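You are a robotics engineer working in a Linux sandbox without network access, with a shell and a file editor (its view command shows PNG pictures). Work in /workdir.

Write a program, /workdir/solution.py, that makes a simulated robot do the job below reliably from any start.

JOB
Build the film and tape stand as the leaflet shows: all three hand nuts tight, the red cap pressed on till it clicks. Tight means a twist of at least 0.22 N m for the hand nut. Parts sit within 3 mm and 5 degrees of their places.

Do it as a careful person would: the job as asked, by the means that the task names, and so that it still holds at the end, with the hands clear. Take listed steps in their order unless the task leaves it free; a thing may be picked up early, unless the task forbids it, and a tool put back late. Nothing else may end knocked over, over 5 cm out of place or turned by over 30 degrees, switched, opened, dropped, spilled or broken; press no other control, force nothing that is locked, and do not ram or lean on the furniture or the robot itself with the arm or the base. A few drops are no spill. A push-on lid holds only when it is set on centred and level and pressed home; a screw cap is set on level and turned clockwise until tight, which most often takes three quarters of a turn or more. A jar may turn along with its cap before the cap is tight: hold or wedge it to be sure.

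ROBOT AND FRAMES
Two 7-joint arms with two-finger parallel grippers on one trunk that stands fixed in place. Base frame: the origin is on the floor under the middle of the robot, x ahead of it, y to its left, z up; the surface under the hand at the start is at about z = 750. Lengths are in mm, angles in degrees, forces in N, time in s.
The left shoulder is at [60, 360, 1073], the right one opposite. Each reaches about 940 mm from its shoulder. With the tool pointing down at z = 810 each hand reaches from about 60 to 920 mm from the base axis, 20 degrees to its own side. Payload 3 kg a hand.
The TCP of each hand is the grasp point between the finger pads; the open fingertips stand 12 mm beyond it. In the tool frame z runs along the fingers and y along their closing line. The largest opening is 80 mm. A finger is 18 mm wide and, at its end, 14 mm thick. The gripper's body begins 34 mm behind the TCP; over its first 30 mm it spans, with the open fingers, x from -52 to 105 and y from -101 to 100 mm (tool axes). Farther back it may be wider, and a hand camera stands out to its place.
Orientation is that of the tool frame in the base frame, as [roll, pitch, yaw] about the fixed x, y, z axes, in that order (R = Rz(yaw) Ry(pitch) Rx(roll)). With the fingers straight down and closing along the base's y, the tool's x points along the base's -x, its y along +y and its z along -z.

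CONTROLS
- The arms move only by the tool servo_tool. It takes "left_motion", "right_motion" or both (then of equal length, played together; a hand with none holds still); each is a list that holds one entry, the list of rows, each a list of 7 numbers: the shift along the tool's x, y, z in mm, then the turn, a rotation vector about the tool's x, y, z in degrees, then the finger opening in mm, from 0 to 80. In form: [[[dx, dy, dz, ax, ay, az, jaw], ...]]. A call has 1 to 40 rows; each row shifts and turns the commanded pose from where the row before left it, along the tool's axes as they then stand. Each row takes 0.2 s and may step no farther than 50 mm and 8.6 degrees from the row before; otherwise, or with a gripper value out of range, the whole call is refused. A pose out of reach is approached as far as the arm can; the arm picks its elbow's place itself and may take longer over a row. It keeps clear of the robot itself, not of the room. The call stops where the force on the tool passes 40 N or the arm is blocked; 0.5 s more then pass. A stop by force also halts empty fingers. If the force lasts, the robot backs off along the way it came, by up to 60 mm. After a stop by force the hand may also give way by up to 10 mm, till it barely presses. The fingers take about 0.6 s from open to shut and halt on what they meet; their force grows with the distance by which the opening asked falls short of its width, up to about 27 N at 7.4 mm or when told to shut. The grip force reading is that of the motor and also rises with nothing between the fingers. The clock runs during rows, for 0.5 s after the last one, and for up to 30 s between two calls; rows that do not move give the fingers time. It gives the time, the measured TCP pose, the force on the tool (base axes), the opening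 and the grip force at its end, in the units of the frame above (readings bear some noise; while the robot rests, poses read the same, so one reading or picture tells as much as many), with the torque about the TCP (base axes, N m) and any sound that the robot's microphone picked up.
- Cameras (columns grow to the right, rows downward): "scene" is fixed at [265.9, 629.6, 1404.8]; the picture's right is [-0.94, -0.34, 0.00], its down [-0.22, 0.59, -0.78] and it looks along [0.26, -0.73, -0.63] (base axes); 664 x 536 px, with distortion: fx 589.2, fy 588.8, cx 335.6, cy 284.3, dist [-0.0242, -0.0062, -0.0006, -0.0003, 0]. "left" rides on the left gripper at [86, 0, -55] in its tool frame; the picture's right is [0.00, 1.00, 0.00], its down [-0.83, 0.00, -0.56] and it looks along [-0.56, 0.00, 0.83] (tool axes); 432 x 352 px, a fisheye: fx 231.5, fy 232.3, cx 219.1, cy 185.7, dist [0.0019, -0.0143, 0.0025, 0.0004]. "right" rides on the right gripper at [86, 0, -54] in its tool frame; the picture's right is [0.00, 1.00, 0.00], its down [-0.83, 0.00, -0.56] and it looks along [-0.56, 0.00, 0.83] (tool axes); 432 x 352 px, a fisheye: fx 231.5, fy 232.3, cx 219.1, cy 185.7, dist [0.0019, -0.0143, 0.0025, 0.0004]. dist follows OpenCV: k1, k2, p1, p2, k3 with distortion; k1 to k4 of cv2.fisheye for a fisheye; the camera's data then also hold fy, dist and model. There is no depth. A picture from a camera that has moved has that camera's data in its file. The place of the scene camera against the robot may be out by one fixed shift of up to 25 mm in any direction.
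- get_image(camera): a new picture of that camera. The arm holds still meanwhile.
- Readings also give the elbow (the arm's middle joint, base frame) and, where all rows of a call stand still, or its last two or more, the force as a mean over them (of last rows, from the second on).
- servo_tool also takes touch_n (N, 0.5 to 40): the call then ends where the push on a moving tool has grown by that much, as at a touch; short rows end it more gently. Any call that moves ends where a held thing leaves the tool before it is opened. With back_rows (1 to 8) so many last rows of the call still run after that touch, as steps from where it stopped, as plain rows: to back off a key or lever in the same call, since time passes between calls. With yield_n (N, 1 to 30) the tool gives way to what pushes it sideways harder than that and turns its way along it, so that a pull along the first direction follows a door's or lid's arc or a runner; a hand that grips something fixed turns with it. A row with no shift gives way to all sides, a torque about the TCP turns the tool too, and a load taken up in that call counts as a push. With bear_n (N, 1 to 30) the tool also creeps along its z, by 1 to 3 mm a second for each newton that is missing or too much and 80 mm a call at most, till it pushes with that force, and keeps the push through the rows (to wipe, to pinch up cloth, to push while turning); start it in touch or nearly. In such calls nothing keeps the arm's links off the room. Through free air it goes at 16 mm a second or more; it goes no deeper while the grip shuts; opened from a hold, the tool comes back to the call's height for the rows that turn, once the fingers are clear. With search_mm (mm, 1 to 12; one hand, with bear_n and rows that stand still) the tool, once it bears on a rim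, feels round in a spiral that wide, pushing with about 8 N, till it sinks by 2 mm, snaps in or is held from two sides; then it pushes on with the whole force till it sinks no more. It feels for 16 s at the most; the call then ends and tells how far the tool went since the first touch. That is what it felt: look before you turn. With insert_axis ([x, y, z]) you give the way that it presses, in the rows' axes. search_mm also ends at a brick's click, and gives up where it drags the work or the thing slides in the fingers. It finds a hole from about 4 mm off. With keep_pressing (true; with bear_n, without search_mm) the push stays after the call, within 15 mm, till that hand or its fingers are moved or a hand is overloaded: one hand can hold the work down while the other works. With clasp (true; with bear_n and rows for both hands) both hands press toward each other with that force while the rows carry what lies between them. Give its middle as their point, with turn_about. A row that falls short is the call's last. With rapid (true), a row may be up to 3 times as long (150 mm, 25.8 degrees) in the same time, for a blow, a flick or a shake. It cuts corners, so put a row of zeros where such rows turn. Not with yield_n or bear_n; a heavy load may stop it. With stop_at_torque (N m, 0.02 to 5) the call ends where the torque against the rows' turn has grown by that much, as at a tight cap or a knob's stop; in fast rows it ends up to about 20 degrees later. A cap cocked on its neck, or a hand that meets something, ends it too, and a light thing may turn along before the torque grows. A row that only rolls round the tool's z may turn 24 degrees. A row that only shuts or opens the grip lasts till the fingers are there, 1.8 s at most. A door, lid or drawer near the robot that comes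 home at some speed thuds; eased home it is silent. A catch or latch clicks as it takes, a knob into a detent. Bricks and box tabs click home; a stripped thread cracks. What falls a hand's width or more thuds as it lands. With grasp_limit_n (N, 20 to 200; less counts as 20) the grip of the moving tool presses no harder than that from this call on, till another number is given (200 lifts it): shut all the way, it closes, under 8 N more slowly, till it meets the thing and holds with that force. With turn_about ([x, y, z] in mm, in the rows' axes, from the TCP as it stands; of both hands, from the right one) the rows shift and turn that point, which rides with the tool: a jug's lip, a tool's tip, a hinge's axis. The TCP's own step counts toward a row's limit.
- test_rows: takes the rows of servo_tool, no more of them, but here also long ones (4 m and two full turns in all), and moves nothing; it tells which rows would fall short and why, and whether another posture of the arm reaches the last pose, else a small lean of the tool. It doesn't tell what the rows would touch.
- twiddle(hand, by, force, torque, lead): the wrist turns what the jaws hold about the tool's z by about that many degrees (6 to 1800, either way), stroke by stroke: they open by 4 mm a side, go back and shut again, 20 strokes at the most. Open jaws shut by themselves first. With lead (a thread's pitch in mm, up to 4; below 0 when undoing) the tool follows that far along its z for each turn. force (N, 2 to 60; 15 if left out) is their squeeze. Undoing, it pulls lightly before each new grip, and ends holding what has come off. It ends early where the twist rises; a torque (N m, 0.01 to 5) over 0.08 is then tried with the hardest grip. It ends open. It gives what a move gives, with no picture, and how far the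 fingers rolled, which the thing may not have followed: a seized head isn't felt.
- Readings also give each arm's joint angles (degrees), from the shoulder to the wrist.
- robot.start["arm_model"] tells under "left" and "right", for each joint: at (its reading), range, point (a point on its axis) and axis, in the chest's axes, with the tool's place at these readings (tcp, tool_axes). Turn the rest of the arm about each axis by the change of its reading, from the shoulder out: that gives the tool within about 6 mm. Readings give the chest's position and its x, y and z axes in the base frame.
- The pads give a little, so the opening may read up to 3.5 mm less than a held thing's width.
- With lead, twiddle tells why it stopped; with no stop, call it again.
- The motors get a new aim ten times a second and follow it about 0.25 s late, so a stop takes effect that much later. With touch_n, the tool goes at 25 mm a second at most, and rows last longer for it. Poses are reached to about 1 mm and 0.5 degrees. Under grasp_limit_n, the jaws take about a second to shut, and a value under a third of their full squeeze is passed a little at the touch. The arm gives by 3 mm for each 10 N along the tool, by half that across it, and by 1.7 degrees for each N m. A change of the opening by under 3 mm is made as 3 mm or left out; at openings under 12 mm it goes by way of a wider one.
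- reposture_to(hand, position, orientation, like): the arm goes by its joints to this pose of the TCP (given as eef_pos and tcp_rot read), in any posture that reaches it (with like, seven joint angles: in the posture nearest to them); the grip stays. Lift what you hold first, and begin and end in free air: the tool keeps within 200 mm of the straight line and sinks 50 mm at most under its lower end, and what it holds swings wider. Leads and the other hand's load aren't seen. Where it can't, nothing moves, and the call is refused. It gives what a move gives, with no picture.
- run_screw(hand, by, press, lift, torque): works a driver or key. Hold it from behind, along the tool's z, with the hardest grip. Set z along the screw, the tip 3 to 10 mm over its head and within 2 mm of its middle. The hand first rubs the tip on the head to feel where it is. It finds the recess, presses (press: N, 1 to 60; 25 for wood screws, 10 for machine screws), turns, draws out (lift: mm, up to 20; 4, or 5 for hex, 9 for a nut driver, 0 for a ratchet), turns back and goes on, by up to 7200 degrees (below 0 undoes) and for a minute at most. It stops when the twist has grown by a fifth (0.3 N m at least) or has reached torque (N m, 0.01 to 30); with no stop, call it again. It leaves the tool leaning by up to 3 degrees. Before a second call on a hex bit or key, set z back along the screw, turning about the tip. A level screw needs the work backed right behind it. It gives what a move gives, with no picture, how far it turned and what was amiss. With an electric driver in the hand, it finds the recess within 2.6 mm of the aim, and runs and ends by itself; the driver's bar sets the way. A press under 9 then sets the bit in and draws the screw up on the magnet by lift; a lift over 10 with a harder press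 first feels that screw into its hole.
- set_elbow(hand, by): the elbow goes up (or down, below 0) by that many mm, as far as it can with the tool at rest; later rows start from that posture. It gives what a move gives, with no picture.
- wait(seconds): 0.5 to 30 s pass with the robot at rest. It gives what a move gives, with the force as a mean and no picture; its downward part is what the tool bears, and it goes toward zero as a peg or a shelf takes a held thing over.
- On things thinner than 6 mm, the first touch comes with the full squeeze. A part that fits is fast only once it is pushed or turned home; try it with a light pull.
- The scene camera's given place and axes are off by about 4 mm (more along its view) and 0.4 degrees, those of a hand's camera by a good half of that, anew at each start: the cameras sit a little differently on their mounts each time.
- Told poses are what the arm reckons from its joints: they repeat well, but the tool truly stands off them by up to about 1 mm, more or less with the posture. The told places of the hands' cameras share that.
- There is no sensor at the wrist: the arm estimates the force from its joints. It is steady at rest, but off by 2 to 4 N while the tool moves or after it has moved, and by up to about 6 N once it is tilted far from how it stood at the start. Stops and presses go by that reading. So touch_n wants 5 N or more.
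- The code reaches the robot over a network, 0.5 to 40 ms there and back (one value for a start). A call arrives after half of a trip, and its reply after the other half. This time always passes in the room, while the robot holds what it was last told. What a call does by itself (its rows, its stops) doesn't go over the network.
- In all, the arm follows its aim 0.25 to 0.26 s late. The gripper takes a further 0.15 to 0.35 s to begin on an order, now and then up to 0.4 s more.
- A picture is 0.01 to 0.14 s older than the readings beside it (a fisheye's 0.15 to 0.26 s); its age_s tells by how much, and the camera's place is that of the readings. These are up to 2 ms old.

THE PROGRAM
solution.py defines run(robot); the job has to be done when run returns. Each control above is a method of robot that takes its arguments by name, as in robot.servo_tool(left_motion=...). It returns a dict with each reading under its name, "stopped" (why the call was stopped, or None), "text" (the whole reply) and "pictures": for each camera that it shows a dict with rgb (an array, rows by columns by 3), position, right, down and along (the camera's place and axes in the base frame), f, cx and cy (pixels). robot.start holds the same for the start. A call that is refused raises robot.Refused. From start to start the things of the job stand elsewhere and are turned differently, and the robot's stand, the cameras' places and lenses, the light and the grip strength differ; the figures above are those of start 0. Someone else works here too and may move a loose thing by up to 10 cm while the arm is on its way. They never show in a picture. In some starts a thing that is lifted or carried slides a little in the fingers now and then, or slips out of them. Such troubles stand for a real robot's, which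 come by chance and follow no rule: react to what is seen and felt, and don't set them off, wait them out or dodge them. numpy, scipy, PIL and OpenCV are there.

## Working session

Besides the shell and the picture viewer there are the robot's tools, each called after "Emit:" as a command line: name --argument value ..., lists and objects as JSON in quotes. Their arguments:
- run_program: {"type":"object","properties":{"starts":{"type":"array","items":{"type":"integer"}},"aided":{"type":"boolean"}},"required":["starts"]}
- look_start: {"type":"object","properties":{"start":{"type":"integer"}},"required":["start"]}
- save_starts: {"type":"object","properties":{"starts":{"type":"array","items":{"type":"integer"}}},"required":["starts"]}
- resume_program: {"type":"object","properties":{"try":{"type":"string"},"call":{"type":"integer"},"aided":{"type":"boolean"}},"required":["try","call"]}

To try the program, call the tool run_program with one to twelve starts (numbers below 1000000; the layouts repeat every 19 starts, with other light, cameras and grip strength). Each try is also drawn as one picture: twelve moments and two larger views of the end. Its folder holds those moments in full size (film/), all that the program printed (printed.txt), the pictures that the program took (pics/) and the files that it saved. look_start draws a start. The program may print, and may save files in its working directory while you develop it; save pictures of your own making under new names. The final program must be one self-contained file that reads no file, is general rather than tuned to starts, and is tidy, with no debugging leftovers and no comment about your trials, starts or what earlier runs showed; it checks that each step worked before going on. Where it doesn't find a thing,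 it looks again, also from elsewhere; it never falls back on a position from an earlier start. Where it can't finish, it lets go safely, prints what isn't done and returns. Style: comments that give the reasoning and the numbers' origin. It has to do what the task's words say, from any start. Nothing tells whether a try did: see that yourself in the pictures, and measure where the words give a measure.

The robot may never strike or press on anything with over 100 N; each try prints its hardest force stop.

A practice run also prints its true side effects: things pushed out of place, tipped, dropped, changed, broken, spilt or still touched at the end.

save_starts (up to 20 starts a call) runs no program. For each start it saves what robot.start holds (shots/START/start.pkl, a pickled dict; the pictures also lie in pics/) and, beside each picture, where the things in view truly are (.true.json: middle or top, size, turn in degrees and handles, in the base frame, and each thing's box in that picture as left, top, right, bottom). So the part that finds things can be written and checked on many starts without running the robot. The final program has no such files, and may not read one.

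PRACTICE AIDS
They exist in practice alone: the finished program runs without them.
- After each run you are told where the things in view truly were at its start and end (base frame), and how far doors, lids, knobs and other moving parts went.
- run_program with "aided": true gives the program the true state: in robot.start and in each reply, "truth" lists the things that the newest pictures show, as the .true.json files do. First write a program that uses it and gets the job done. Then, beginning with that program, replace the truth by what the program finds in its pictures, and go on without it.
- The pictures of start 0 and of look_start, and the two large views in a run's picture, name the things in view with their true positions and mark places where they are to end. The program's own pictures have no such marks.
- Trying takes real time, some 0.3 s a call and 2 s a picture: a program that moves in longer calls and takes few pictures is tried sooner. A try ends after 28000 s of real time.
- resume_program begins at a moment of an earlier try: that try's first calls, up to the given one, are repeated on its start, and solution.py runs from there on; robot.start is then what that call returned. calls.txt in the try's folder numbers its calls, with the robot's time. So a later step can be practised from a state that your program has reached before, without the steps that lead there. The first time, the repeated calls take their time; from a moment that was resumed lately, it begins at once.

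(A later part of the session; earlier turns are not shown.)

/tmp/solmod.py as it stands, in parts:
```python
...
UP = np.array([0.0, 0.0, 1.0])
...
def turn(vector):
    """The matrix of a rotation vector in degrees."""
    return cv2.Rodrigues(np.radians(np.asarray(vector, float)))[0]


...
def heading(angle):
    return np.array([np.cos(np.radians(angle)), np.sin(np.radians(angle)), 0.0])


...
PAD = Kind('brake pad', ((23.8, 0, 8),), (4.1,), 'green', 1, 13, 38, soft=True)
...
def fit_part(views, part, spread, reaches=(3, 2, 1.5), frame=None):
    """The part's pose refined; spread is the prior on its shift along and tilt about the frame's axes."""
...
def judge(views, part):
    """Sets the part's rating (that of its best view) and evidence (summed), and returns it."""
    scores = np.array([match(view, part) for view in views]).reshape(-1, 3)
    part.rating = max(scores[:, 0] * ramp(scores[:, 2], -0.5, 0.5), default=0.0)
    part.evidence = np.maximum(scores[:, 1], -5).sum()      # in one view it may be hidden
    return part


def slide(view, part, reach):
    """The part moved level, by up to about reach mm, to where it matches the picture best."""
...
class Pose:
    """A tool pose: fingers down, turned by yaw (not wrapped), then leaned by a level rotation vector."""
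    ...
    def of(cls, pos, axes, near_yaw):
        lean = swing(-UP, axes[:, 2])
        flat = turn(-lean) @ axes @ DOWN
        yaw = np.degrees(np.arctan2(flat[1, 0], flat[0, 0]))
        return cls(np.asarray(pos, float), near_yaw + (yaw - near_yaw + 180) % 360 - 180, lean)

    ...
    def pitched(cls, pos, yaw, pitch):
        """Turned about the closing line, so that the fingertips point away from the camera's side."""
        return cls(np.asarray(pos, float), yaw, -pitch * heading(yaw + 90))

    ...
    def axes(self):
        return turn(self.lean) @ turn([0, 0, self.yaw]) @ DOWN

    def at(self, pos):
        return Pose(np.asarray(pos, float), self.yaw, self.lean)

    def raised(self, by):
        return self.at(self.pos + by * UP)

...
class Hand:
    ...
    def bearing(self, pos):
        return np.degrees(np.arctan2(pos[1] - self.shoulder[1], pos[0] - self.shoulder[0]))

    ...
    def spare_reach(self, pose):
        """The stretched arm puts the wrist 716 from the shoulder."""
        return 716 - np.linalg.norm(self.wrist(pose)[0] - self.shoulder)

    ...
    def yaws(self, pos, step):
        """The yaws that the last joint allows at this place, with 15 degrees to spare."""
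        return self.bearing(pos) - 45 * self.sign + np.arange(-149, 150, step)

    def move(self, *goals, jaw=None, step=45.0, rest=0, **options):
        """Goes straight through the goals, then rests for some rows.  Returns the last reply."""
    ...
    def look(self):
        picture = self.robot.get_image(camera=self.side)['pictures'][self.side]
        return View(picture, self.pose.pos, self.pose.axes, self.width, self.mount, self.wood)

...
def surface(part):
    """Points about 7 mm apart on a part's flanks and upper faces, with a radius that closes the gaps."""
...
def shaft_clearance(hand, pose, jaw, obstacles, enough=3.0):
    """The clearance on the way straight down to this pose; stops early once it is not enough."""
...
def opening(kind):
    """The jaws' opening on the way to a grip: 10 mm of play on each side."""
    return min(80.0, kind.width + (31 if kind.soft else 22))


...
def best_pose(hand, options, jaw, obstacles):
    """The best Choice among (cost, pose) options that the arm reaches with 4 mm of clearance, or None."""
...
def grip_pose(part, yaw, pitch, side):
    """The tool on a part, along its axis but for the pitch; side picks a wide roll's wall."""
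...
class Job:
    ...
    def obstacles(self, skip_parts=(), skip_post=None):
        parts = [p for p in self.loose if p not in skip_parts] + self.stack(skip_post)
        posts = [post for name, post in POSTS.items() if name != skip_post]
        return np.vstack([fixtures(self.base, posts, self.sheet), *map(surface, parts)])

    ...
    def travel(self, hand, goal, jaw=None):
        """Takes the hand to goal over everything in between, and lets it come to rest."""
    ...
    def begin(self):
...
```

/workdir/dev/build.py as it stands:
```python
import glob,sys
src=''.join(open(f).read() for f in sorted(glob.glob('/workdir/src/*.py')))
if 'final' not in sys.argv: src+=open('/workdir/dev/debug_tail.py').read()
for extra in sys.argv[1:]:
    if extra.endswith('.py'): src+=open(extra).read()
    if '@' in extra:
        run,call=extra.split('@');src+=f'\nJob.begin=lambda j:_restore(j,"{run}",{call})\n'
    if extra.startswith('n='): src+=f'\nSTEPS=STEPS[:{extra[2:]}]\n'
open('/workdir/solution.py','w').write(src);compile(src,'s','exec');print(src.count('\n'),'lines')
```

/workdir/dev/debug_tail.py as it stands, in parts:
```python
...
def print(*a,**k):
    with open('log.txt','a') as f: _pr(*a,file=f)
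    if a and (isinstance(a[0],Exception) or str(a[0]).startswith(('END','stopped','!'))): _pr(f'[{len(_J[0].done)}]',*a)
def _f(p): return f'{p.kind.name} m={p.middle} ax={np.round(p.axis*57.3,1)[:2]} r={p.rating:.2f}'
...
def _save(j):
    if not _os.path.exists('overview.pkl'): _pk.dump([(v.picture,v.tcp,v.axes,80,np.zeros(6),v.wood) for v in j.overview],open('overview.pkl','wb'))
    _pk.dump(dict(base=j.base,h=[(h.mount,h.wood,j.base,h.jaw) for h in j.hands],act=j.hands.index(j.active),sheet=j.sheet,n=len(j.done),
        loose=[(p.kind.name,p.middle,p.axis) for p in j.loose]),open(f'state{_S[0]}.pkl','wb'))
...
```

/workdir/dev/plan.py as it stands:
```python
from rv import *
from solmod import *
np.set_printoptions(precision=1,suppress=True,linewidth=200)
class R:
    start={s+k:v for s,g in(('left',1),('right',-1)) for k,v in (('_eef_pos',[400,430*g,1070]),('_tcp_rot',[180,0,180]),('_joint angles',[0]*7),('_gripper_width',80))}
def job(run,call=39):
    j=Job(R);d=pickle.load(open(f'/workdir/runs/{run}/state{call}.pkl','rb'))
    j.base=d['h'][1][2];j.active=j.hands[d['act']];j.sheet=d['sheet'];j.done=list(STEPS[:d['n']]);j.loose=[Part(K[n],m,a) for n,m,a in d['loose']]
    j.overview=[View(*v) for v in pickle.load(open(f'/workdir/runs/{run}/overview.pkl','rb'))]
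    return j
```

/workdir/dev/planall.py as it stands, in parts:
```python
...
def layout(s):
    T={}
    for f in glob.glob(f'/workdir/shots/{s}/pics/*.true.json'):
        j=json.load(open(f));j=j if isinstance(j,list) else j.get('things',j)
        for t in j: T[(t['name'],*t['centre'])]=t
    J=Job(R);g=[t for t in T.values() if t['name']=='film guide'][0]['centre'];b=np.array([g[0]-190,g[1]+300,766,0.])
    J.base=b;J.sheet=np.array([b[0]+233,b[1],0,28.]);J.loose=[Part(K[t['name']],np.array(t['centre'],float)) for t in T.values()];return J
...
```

View /workdir/pics/v.png

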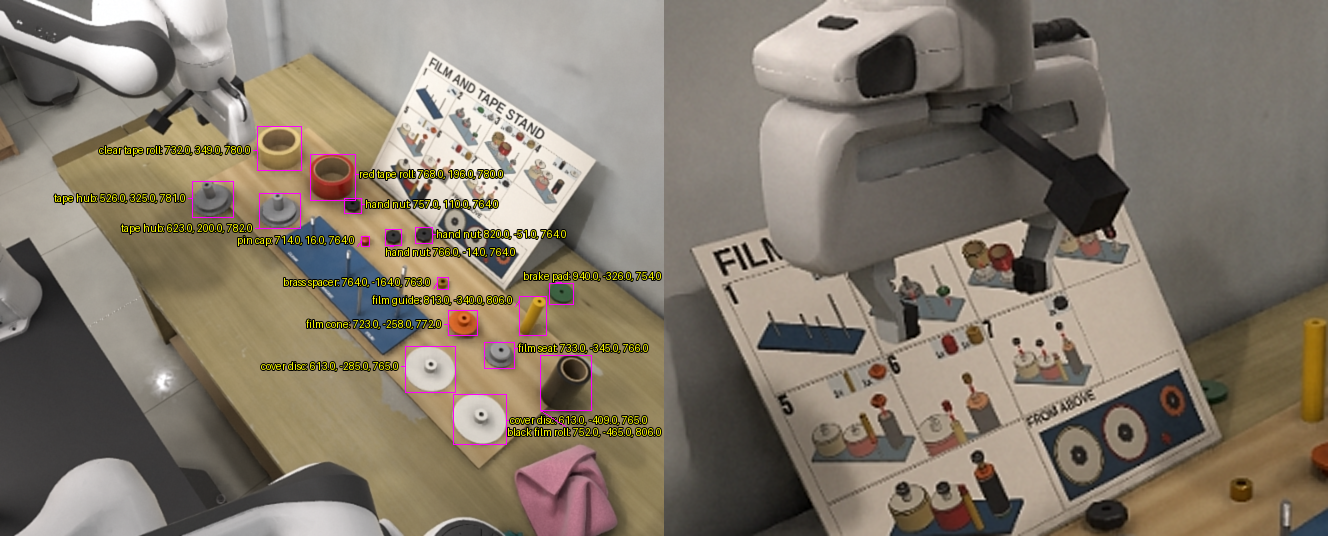

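```bash
cd /workdir && cat > /tmp/c.py <<'EOF'
from planall import *
for s in (8,7):
  j=layout(s);pad=[p for p in j.loose if p.kind is PAD][0];h=j.hands[1]
  fix=j.obstacles(skip_parts=j.loose)
  for shift,short,roll in ((0,8,0),(0,12,0),(13,12,0),(0,16,0),(13,16,0),(47,14,0),(47,22,0)):
    o=[]
    for pitch in (8,14,20,23,26,28,-14,-20,-26,-32,-38,-44):
      for yaw in h.bearing(pad.middle)+45+np.arange(-156,157,4):
        g=grip_pose(pad,yaw,pitch,1);g=Pose.of(g.pos,turn(roll*heading(yaw))@g.axes,yaw)
        y=g.axes[:,1]*-np.sign(g.axes[1,1]);x=heading(yaw)*-np.sign(heading(yaw)[0])
        g=g.at(g.pos+shift*y+short*x+(shift>20)*7*UP)
        if h.spare_reach(g)>=0:
            c=shaft_clearance(h,g,80 if shift else 69,fix,2)
            if c>2: o.append((round(c),pitch,round(yaw),round(h.spare_reach(g)),g))
    o.sort(key=lambda t:-t[0]);print(s,shift,short,len(o),[(*t[:4],[p.kind.name[-5:] for p in j.loose if p is not pad and shaft_clearance(h,t[4],opening(PAD),surface(p),2)<2][:3]) for t in o[:3]])
EOF
dev/py /tmp/c.py
```

```text
8 0 8 0 []
8 0 12 0 []
8 13 12 1 [(2, -44, 203, 10, [' roll', 'guide'])]
8 0 16 0 []
8 13 16 1 [(4, -44, 203, 14, [' roll', 'guide'])]
8 47 14 51 [(23, -32, 191, 2, [' roll']), (22, -32, 187, 7, [' roll', 'guide']), (20, -26, 183, 0, [])]
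8 47 22 66 [(25, -32, 191, 10, [' roll', 'guide']), (25, -32, 195, 5, [' roll']), (25, -32, 199, 0, [' roll'])]
7 0 8 28 [(14, 20, 40, 5, ['guide']), (14, 20, 44, 2, ['guide']), (12, 20, 36, 8, ['guide'])]
7 0 12 39 [(14, 20, 36, 11, ['guide']), (14, 20, 40, 8, ['guide']), (14, 20, 44, 6, ['guide'])]
7 13 12 45 [(17, -32, 208, 31, [' roll', 'guide']), (16, -26, 208, 22, [' roll', 'guide']), (14, 20, 32, 7, ['guide'])]
7 0 16 51 [(14, 14, 32, 3, ['guide']), (14, 14, 36, 1, ['guide']), (14, 20, 32, 17, ['guide'])]
7 13 16 56 [(18, -26, 208, 25, [' roll', 'guide']), (18, -32, 208, 35, [' roll', 'guide']), (17, -32, 204, 37, [' roll', 'guide'])]
7 47 14 76 [(25, -32, 208, 21, [' roll', 'guide']), (23, -32, 204, 26, [' roll', 'guide']), (22, -26, 208, 11, ['guide'])]
7 47 22 96 [(29, -26, 208, 18, ['guide']), (25, -20, 208, 6, ['guide']), (25, -26, 204, 23, ['guide'])]
```

```bash
cd /workdir && cat > /tmp/x3.py <<'EOF'
def build(self):
    self.begin();_save(self)
    pad=[p for p in self.loose if p.kind is PAD][0];h=self.hands[1];print('!',_f(pad))
    def pose(pad):
        opts=[]
        for pitch in (0,14,20,26,-14,-20,-26,-32):
            for yaw in h.yaws(pad.middle,5):
                for side in (1,-1):
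                    p=Pose.pitched(np.zeros(3),yaw,pitch)
                    tip=p.axes@[-9*np.sign(pitch)*np.sign(1),side*45,12]
                    tip=min((p.axes@[s*9,side*45,12] for s in (1,-1)),key=lambda t:t[2])
                    opts.append((abs(pitch)*.2,p.at(pad.middle+4*UP-13*heading(h.bearing(pad.middle))-tip)))
        return best_pose(h,opts,80,self.obstacles(skip_parts=(pad,)))
    for depth in (1.0,2.5):
        c=pose(pad);print('!',c.cost,c.pose)
        self.travel(h,c.pose.raised(40),jaw=80);v=h.look()
        fit=judge([v],fit_part([v],slide(v,pad,6),(3,3,1,.1,.1),(5,3,2,1.5)));print('!',_f(fit))
        goal=c.pose.at(c.pose.pos+fit.middle-pad.middle);pad.middle=fit.middle
        h.move(goal.raised(8),step=8,rest=1);r=h.move(goal.raised(-5),step=1.5,touch_n=6);print('!',h.pose.pos-goal.pos,r['right_force'])
        r=h.move(h.aim.raised(-depth),rest=2);print('!',h.pose.pos-goal.pos,r['right_force'])
        for k in range(2):
            r=h.move(h.aim.at(h.aim.pos+[-12,-5,0]),step=3,rest=0);print('!',h.pose.pos-goal.pos,r['right_force'],r['stopped'])
        h.move(h.aim.raised(40),step=10,rest=2);v=h.look()
        fit=judge([v],fit_part([v],slide(v,pad,35),(3,3,1,.1,.1),(5,3,2,1.5)));print('!',_f(fit));pad.middle=fit.middle
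Job.build=build
EOF
python3 dev/build.py /tmp/x3.py
```

```text
1633 lines
```

Emit:
run_program --starts '[46]' --aided true

```text
start 46: the program ran to its end; ended at 59 s after 40 calls; force stops 0; side effects: none; picture: runs/028_start46/film.png
truly, at the start (base frame, mm): tape hub middle [623.0, 200.0, 782.0], turned -90.0 degrees; clear tape roll middle [732.0, 349.0, 780.0], turned -166.0 degrees; cover disc middle [613.0, -285.0, 765.0], turned -90.0 degrees; tape hub middle [526.0, 325.0, 781.0], turned -58.0 degrees; red tape roll middle [768.0, 196.0, 780.0], turned -90.0 degrees; cover disc middle [613.0, -409.0, 765.0], turned -90.0 degrees; brake pad middle [940.0, -326.0, 754.0], turned 131.0 degrees; film seat middle [733.0, -345.0, 766.0], turned -90.0 degrees; black film roll middle [752.0, -465.0, 806.0], turned 77.0 degrees; film cone middle [723.0, -258.0, 772.0], turned -90.0 degrees; brass spacer middle [764.0, -164.0, 763.0], turned -7.0 degrees; film guide middle [813.0, -340.0, 806.0], turned -90.0 degrees; pin cap middle [714.0, 16.0, 764.0], turned -25.0 degrees; hand nut middle [757.0, 110.0, 764.0], turned 159.0 degrees; hand nut middle [766.0, -14.0, 764.0], turned -80.0 degrees; hand nut middle [820.0, -51.0, 764.0], turned -90.0 degrees
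truly, at the end (base frame, mm): tape hub middle [623.0, 200.0, 782.0], turned -90.0 degrees; clear tape roll middle [732.0, 349.0, 780.0], turned -166.0 degrees; cover disc middle [613.0, -285.0, 765.0], turned -90.0 degrees; tape hub middle [526.0, 325.0, 781.0], turned -58.0 degrees; red tape roll middle [768.0, 196.0, 780.0], turned -90.0 degrees; cover disc middle [613.0, -409.0, 765.0], turned -90.0 degrees; brake pad middle [940.0, -326.0, 754.0], turned 131.0 degrees; film seat middle [733.0, -345.0, 766.0], turned -90.0 degrees; black film roll middle [752.0, -465.0, 806.0], turned 77.0 degrees; film cone middle [723.0, -258.0, 772.0], turned -90.0 degrees; brass spacer middle [764.0, -164.0, 763.0], turned -7.0 degrees; film guide middle [813.0, -340.0, 806.0], turned -90.0 degrees; pin cap middle [714.0, 16.0, 764.0], turned -25.0 degrees; hand nut middle [757.0, 110.0, 764.0], turned 159.0 degrees; hand nut middle [766.0, -14.0, 764.0], turned -80.0 degrees; hand nut middle [820.0, -51.0, 764.0], turned -90.0 degrees
[0] ! brake pad m=[ 940.3 -328.   754.2] ax=[1.1 0.4] r=1.19
Traceback (most recent call last):
  File "solution.py", line 1606, in run
    try: _run(_Rob(robot))
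         ~~~~^^^^^^^^^^^^^
  File "solution.py", line 1529, in run
    job.build()
    ~~~~~~~~~^^
  File "solution.py", line 1623, in build
    c=pose(pad);print('!',c.cost,c.pose)
                          ^^^^^^
AttributeError: 'NoneType' object has no attribute 'cost'
[0] END t 59.5 calls 40 pics 19 cpu 7
```

```bash
cd /workdir && ls && wc -l src/*.py
```

```text
dev
pics
runs
shots
solution.py
src
start0
tools_list.py
   48 src/a_head.py
   60 src/b_kit.py
  251 src/c_view.py
  119 src/d_base.py
  209 src/e_parts.py
  168 src/f_hand.py
  167 src/g_plan.py
  512 src/h_job.py
 1534 total
```

```bash
cd /workdir && cat src/a_head.py src/b_kit.py src/c_view.py
```

```text
"""Builds the film and tape stand as its leaflet shows.

The hand cameras find the blue base, calibrate themselves on it and find the sixteen parts by
colour and outline.  Each part is then taken from above, measured in the fingers, felt onto its
post and checked in a picture.  Lengths are in mm, angles in degrees, forces in N.
"""
import copy
import itertools
from dataclasses import dataclass, field

import cv2
import numpy as np
from scipy.spatial.transform import Rotation

UP = np.array([0.0, 0.0, 1.0])
DOWN = np.diag([-1.0, 1.0, -1.0])       # tool axes with the fingers straight down


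class Trouble(Exception):
    """A step did not work; the caller tries again or gives up."""


def turn(vector):
    """The matrix of a rotation vector in degrees."""
    return cv2.Rodrigues(np.radians(np.asarray(vector, float)))[0]


def unit(v):
    v = np.asarray(v, float)
    return v / np.maximum(np.linalg.norm(v, axis=-1, keepdims=True), 1e-9)


def heading(angle):
    return np.array([np.cos(np.radians(angle)), np.sin(np.radians(angle)), 0.0])


def angle_between(a, b):
    return np.degrees(np.arccos(np.clip(np.dot(unit(a), unit(b)), -1, 1)))


def swing(a, b):
    """The rotation vector of the shortest turn from direction a to direction b."""
    axis = np.cross(a, b)
    if np.linalg.norm(axis) < 1e-6:
        axis = np.cross(a, [0.3, 0.9, 0.1])
    return unit(axis) * angle_between(a, b)


# ---------------------------------------------------------------------------------------------
# The kit.  All sizes were measured in hand-camera pictures and with the jaws.
# ---------------------------------------------------------------------------------------------

@dataclass(frozen=True, eq=False)
class Kind:
    """A sort of part.  All are round about their bore; heights count from the foot."""
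    name: str
    tiers: tuple        # stacked cylinders: (radius, from, to)
    rings: tuple        # radii of further circles that show on the top face
    colour: str
    count: int
    grip: float         # height of the TCP when the part is gripped
    width: float        # what the jaws read on it
    wall: float = 0.0   # a roll too wide for the jaws is taken by its wall, this far off centre
    soft: bool = False

    @property
    def height(self):
        return self.tiers[-1][2]

    @property
    def radius(self):
        return max(tier[0] for tier in self.tiers)


# The fingertips stand 12 mm beyond the TCP, so a grip lies at least 13 mm over what is below.
HUB = Kind('tape hub', ((46, 0, 2.7), (37.2, 2.7, 15), (34.5, 15, 18), (11, 18, 53)), (4.2,), 'grey', 2, 54, 21.6)
RED_ROLL = Kind('red tape roll', ((49.8, 0, 48),), (40.8, 38), 'red', 1, 50.5, 12.4, wall=44)
CLEAR_ROLL = Kind('clear tape roll', ((49.8, 0, 48),), (38,), 'tan', 1, 50.5, 12.4, wall=44)
DISC = Kind('cover disc', ((45.8, 0, 2.7), (10.8, 2.7, 18.7)), (4.1,), 'white', 2, 17, 21.4)
PAD = Kind('brake pad', ((23.8, 0, 8),), (4.1,), 'green', 1, 13, 38, soft=True)
SEAT = Kind('film seat', ((27, 0, 4.7), (18.5, 4.7, 18), (15.7, 18, 21)), (4.1,), 'grey', 1, 19, 36.5)
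FILM = Kind('black film roll', ((27.9, 0, 99.5),), (21.8, 19), 'black', 1, 101, 55)
CONE = Kind('film cone', ((18.5, 0, 14.2), (27, 14.2, 18.3), (10.7, 18.3, 33)), (4.2,), 'orange', 1, 32, 20.2)
GUIDE = Kind('film guide', ((10.9, 0, 100),), (3.1,), 'yellow', 1, 96, 21.4)
SPACER = Kind('brass spacer', ((9.9, 0, 14),), (4.1,), 'yellow', 1, 13.5, 19.5)
CAP = Kind('pin cap', ((8.8, 0, 15),), (), 'red', 1, 15, 17.1)
NUT = Kind('hand nut', ((9, 0, 6.5), (16.7, 6.5, 15.8), (15.4, 15.8, 17)), (4.3,), 'black', 3, 17.5, 32.2)
KINDS = (HUB, RED_ROLL, CLEAR_ROLL, DISC, PAD, SEAT, FILM, CONE, GUIDE, SPACER, CAP, NUT)

# The base: a blue plate with four posts (x, y from the middle of its top, radius, height).
PLATE = np.array([60.0, 172.0, 10.0])       # half depth, half width, thickness
POSTS = {'clear': (0.0, 115.0, 4.0, 84.5), 'fragile': (0.0, 3.0, 4.0, 84.5),
         'pin': (-40.0, -78.0, 3.0, 111.0), 'film': (15.0, -128.0, 4.0, 159.5)}

# The leaflet's steps: the part, its post, and the height of its foot over the plate when home.
# The middle nut comes first, as the camera swings close by the tall post while it is turned.
STEPS = ((PAD, 'film', 0), (HUB, 'fragile', 0), (HUB, 'clear', 0),
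         (SEAT, 'film', 8), (RED_ROLL, 'fragile', 3), (CLEAR_ROLL, 'clear', 3),
         (FILM, 'film', 13), (DISC, 'clear', 53), (DISC, 'fragile', 53),
         (GUIDE, 'pin', 0), (CONE, 'film', 99),
         (CAP, 'pin', 101), (SPACER, 'film', 132),
         (NUT, 'fragile', 72), (NUT, 'clear', 72), (NUT, 'film', 146))

TABLE_Z = 750.0         # from the job's text
SHEET = (420.0, 297.0)  # the leaflet is an A3 sheet that leans on a rest behind the kit
BOARD = 6.0             # the kit lies on a board this thick, some parts half off its edge


# ---------------------------------------------------------------------------------------------
# Pictures
# ---------------------------------------------------------------------------------------------

def box_corners(low, high):
    return np.array(list(itertools.product(*zip(low, high))), float)


def finger_boxes(jaw):
    """Both fingers as (low, high) boxes in tool axes: tip, knuckle and root of each."""
    boxes = []
    for inner, outer, back, front in ((0, 14, -5, 12), (0, 21, -16, -5), (0, 27, -34, -16)):
        for side in (1, -1):
            ys = sorted((side * (jaw / 2 + inner), side * (jaw / 2 + outer)))
            boxes.append(((-9, ys[0], back), (9, ys[1], front)))
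    return boxes


def ramp(value, zero, one):
    return np.clip((value - zero) / (one - zero), 0, 1)


def colourless(a, b):
    return ramp(b, -0.08, -0.2) * ramp(a, -0.34, -0.25) * ramp(a, 0.05, -0.04)


# a = log(red / green) and b = log(green / blue), both less the wood's, and the log brightness.
# Each ramp spans the gap that was measured between that colour and its neighbours.
COLOURS = {
    'wood': lambda a, b, light: ramp(np.hypot(a + 0.02, b), 0.16, 0.09),
    'blue': lambda a, b, light: ramp(a + b, -0.62, -0.8) * ramp(b, -0.38, -0.48),
    'grey': lambda a, b, light: colourless(a, b) * ramp(light, -1.1, -0.7),
    'white': lambda a, b, light: colourless(a, b) * ramp(light, -0.5, -0.05),
    'black': lambda a, b, light: ramp(light + np.clip(b, -0.3, 0), -0.35, -0.75) * ramp(abs(a), 0.32, 0.22)
    * ramp(b, 0.3, 0.15),
    'red': lambda a, b, light: ramp(a, 0.15, 0.45) * ramp(b - 0.27 * a, 0.04, -0.04) * ramp(b, -0.42, -0.32),
    'orange': lambda a, b, light: ramp(a - 0.3 * b, 0.12, 0.28) * ramp(b - 0.27 * a, -0.08, 0.02),
    'yellow': lambda a, b, light: ramp(b, 0.15, 0.45) * ramp(a - 0.3 * b, 0.15, 0.05),
    'green': lambda a, b, light: ramp(a, -0.15, -0.38) * ramp(b, -0.22, -0.12),
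    'tan': lambda a, b, light: ramp(b, 0.02, 0.1) * ramp(abs(a), 0.25, 0.15) * ramp(b, 0.45, 0.35),
}


class View:
    """A hand camera's picture, with the tool's pose at that moment."""

    def __init__(self, picture, tcp, axes, jaw, mount, wood):
        self.picture, self.tcp, self.axes = picture, np.array(tcp), np.array(axes)
        self.told_axes = np.array([picture[k] for k in ('right', 'down', 'along')], float)
        self.focal = np.array([picture['f'], picture['fy']], float)
        self.centre = np.array([picture['cx'], picture['cy']], float)
        self.set_mount(mount)
        self.rgb = cv2.GaussianBlur(picture['rgb'].astype(np.float32), (0, 0), 0.6)
        self.free = self._free_pixels(jaw)
        # Log ratios of the channels keep a colour the same in light and in shadow.
        red, green, blue = cv2.split(np.log(cv2.GaussianBlur(self.rgb, (0, 0), 0.6) + 6))
        light = (red + green + blue) / 3
        self.tint = np.dstack([red - green, green - blue, light - np.median(light[self.free > 0])])
        self.set_wood(wood)

    def set_wood(self, wood):
        """Sets the wood's tint, against which all colours are judged."""
        self.wood, self._maps = wood, {}

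    def set_mount(self, mount):
        """Corrects the told camera pose by a shift and a turn in the camera's own axes."""
        self.eye = np.asarray(self.picture['position'], float) + mount[:3] @ self.told_axes
        self.frame = turn(mount[3:]) @ self.told_axes

    def squeezed(self, scale):
        """The same picture, for a model that the jaws have squeezed to this share of its width."""
        view = copy.copy(self)
        view.frame = self.frame @ self.axes @ np.diag([1, scale, 1]) @ self.axes.T
        return view

    def _bend(self, angle):
        k, a2 = self.picture['dist'], angle * angle
        return 1 + a2 * (k[0] + a2 * (k[1] + a2 * (k[2] + a2 * k[3])))

    def project(self, points):
        c = (np.asarray(points, float) - self.eye) @ self.frame.T
        off_axis = np.maximum(np.hypot(c[..., 0], c[..., 1]), 1e-9)
        angle = np.minimum(np.arctan2(off_axis, c[..., 2]), 1.6)    # the lens model ends there
        return c[..., :2] * (angle * self._bend(angle) / off_axis)[..., None] * self.focal + self.centre

    def rays(self, pixels):
        flat = (np.asarray(pixels, float) - self.centre) / self.focal
        bent = angle = np.maximum(np.linalg.norm(flat, axis=-1), 1e-9)
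        for _ in range(5):
            angle = bent / self._bend(angle)
        sideways = flat * (np.sin(angle) / bent)[..., None]
        return np.concatenate([sideways, np.cos(angle)[..., None]], -1) @ np.linalg.inv(self.frame).T

    def on_level(self, pixels, z):
        """Where the pixels' rays meet the level z (very far off for rays that do not sink)."""
        rays = self.rays(pixels)
        return self.eye + rays * ((z - self.eye[2]) / np.minimum(rays[..., 2], -1e-3))[..., None]

    def _free_pixels(self, jaw):
        """1 where the picture shows the room, 0 on the hand and outside the lens's circle."""
        free = np.zeros(self.rgb.shape[:2], np.uint8)
        cv2.circle(free, tuple(self.centre.round().astype(int)), int(self.focal[0]), 1, -1)
        hand = np.zeros_like(free)
        palm = [((-22, y, -60), (22, y + 17, -34)) for y in range(-102, 102, 17)]
        for low, high in finger_boxes(jaw) + palm:
            corners = self.project(self.tcp + box_corners(low, high) @ self.axes.T)
            cv2.fillConvexPoly(hand, cv2.convexHull(corners.round().astype(np.int32)), 1)
        free[cv2.dilate(hand, np.ones((7, 7), np.uint8)) > 0] = 0
        free[[0, 1, -2, -1], :] = free[:, [0, 1, -2, -1]] = 0
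        return free

    @staticmethod
    def read(image, pixels):
        """Bilinear samples of an image at an array of pixels; 0 outside."""
        pixels = np.asarray(pixels, np.float32)
        flat = np.clip(pixels.reshape(-1, 2), -9, 9999)
        grid = np.resize(flat, (len(flat) // 1024 + 1, 1024, 2)) if len(flat) else np.zeros((1, 1, 2), np.float32)
        values = cv2.remap(image, grid, None, cv2.INTER_LINEAR).reshape(-1, *image.shape[2:])
        return values[:len(flat)].reshape(pixels.shape[:-1] + image.shape[2:])

    def shows(self, pixels):
        return self.read(self.free, pixels) > 0

    def colour(self, name):
        """How far each pixel is of this colour, from 0 to 1."""
        if name not in self._maps:
            self._maps[name] = COLOURS[name](*cv2.split(self.tint - np.float32(self.wood))).astype(np.float32)
        return self._maps[name]

    def edge_strength(self, pixels, normals):
        """A blurred measure, from 0 to 1, of the edges that run across these normals."""
        if 'edges' not in self._maps:
            level = 8 * (self.rgb.mean(-1, keepdims=True) + 40)
            du, dv = (cv2.Sobel(self.rgb, -1, *order) / level for order in ((1, 0), (0, 1)))
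            products = np.dstack([(du * du).sum(-1), (du * dv).sum(-1), (dv * dv).sum(-1)])
            self._maps['edges'] = cv2.GaussianBlur(products, (0, 0), 0.8)
        uu, uv, vv = np.moveaxis(self.read(self._maps['edges'], pixels), -1, 0)
        u, v = normals[:, 0], normals[:, 1]
        across = uu * u * u + 2 * uv * u * v + vv * v * v
        strength = np.sqrt(np.maximum(2 * across - uu - vv, 0))
        return strength / (strength + 0.06)

    def contrast(self, pixels, normals, offsets):
        """Relative change of colour across each pixel's normal, at these offsets along it."""
        along = normals[:, ::-1] * [1, -1]
        lines = pixels[:, None] + offsets[None, :, None] * normals[:, None]

        def band(shift):        # three taps along the edge calm the grain
            return sum(self.read(self.rgb, lines + (shift * normals + t * along)[:, None]) for t in (-1, 0, 1)) / 3
        before, after = band(-0.6), band(0.6)
        level = self.read(self.rgb, pixels).mean(-1)[:, None] + 40
        return np.linalg.norm(after - before, axis=-1) / level

    def find_edges(self, pixels, normals, reach):
        """The offset of the best edge within reach of each pixel, and a weight from 0 to 1."""
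        offsets = np.arange(-reach - 0.5, reach + 0.51, 0.5)
        strength = self.contrast(pixels, normals, offsets)
        mid = strength[:, 1:-1]
        peak = (mid >= strength[:, :-2]) & (mid > strength[:, 2:])
        merit = peak * np.sqrt(mid) * np.exp(-0.5 * (offsets[1:-1] / (0.8 * reach)) ** 2)
        rows, best = np.arange(len(pixels)), merit.argmax(1) + 1
        a, b, c = (strength[rows, best + k] for k in (-1, 0, 1))
        offset = offsets[best] + 0.25 * (a - c) / np.minimum(a - 2 * b + c, -1e-6)
        found = merit.max(1) > 0
        # Wood grain and noise give a contrast of up to about 0.04.
        return np.where(found, offset, 0), found * np.clip((b - 0.03) / 0.08, 0, 1)


def edge_normals(pixels, ahead):
    along = unit(ahead - pixels)
    return along[:, ::-1] * [1, -1]


def fit_outline(views, outline, to_pixels, start, spread, reaches):
    """Moves a model until its outline lies on the pictures' edges.

    outline(view, p) gives visible points and tangents in the model's own axes, and
    to_pixels(view, p, points) their pixels.  The parameters p are held to start by a prior of
    this spread; each round looks for edges within the next reach.  Returns p and, for each view,
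    the share of the outline that has an edge within a pixel, and the number of its points.
    """
    start, spread = np.array(start, float), np.array(spread, float)
    p, support = start.copy(), []
    for reach in reaches:
        slopes, gaps, weights, support = [], [], [], []
        for view in views:
            points, tangents = outline(view, p)
            pixels = to_pixels(view, p, points)
            shown = view.shows(pixels)
            points, tangents, pixels = points[shown], tangents[shown], pixels[shown]
            if len(points) < 8:
                support.append((0.0, 0))
                continue
            normals = edge_normals(pixels, to_pixels(view, p, points + 0.2 * tangents))
            gap, weight = view.find_edges(pixels, normals, reach)
            slopes.append(np.stack([((to_pixels(view, p + step, points) - pixels) * normals).sum(1) / 0.05
                                    for step in 0.05 * np.eye(len(p))], 1))
            gaps.append(gap)
            weights.append(weight * min(1, 60 / len(points)))   # errors along an edge go together
            support.append((np.mean(weight * (np.abs(gap) < 1.0)), len(points)))
        if not slopes:
            break
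        slope, gap, weight = np.vstack(slopes), np.concatenate(gaps), np.concatenate(weights)
        step = np.zeros(len(p))
        for scale in (1.0, 0.5, 0.3, 0.3):      # reweighting drops shadows and other things' edges
            w = weight / (1 + ((gap - slope @ step) / max(scale * reach, 0.5)) ** 2) ** 2
            step = np.linalg.solve(slope.T @ (slope * w[:, None]) + np.diag(spread ** -2.0),
                                   slope.T @ (w * gap) + (start - p) / spread ** 2)
        p = p + step
    return p, support


def ray_hits(tiers, eye, targets, shrink=0.0, stop_short=False):
    """Which rays from eye through targets (the part's own axes) meet the stacked cylinders."""
    d = targets - eye
    d[:, 2] += 1e-9
    a, b = (d[:, :2] ** 2).sum(1) + 1e-12, d[:, :2] @ eye[:2]
    hit = np.zeros(len(targets), bool)
    for radius, low, high in tiers:
        root = b * b - a * (eye[:2] @ eye[:2] - (radius - shrink) ** 2)
        half = np.sqrt(np.maximum(root, 0))
        ends = np.sort([(low + shrink - eye[2]) / d[:, 2], (high - shrink - eye[2]) / d[:, 2]], 0)
        enter = np.maximum(np.maximum((-b - half) / a, ends[0]), 0)
        leave = np.minimum((-b + half) / a, ends[1])
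        hit |= (root > 0) & (enter < (np.minimum(leave, 1) if stop_short else leave))
    return hit


def round_outline(tiers, rings, eye, spacing):
    """Visible points and tangents of the rims and flanks of stacked cylinders, seen from eye."""
    points, tangents = [], []
    # A thin tier on top of another stands for a chamfer, which has no lower rim of its own.
    circles = [(r, high) for r, _, high in tiers] + [(r, low) for r, low, high in tiers if low == 0 or high - low > 3]
    circles += [(r, tiers[-1][2]) for r in rings]
    for radius, z in circles:
        a = np.linspace(0, 2 * np.pi, int(np.clip(2 * np.pi * radius / spacing, 8, 90)), endpoint=False)
        points.append(np.c_[radius * np.cos(a), radius * np.sin(a), np.full(len(a), z)])
        tangents.append(np.c_[-np.sin(a), np.cos(a), 0 * a])
    for radius, low, high in tiers:
        if np.hypot(*eye[:2]) > radius:
            n = int(np.clip((high - low) / spacing, 0, 30))
            zs = low + (np.arange(n) + 0.5) * (high - low) / max(n, 1)
            for side in (1, -1):
                a = np.arctan2(eye[1], eye[0]) + side * np.arccos(radius / np.hypot(*eye[:2]))
                points.append(np.c_[np.full(n, radius * np.cos(a)), np.full(n, radius * np.sin(a)), zs])
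                tangents.append(np.tile(UP, (n, 1)))
    points, tangents = np.vstack(points), np.vstack(tangents)
    seen = ~ray_hits(tiers, eye, points, shrink=0.15, stop_short=True)
    return points[seen], tangents[seen]
```

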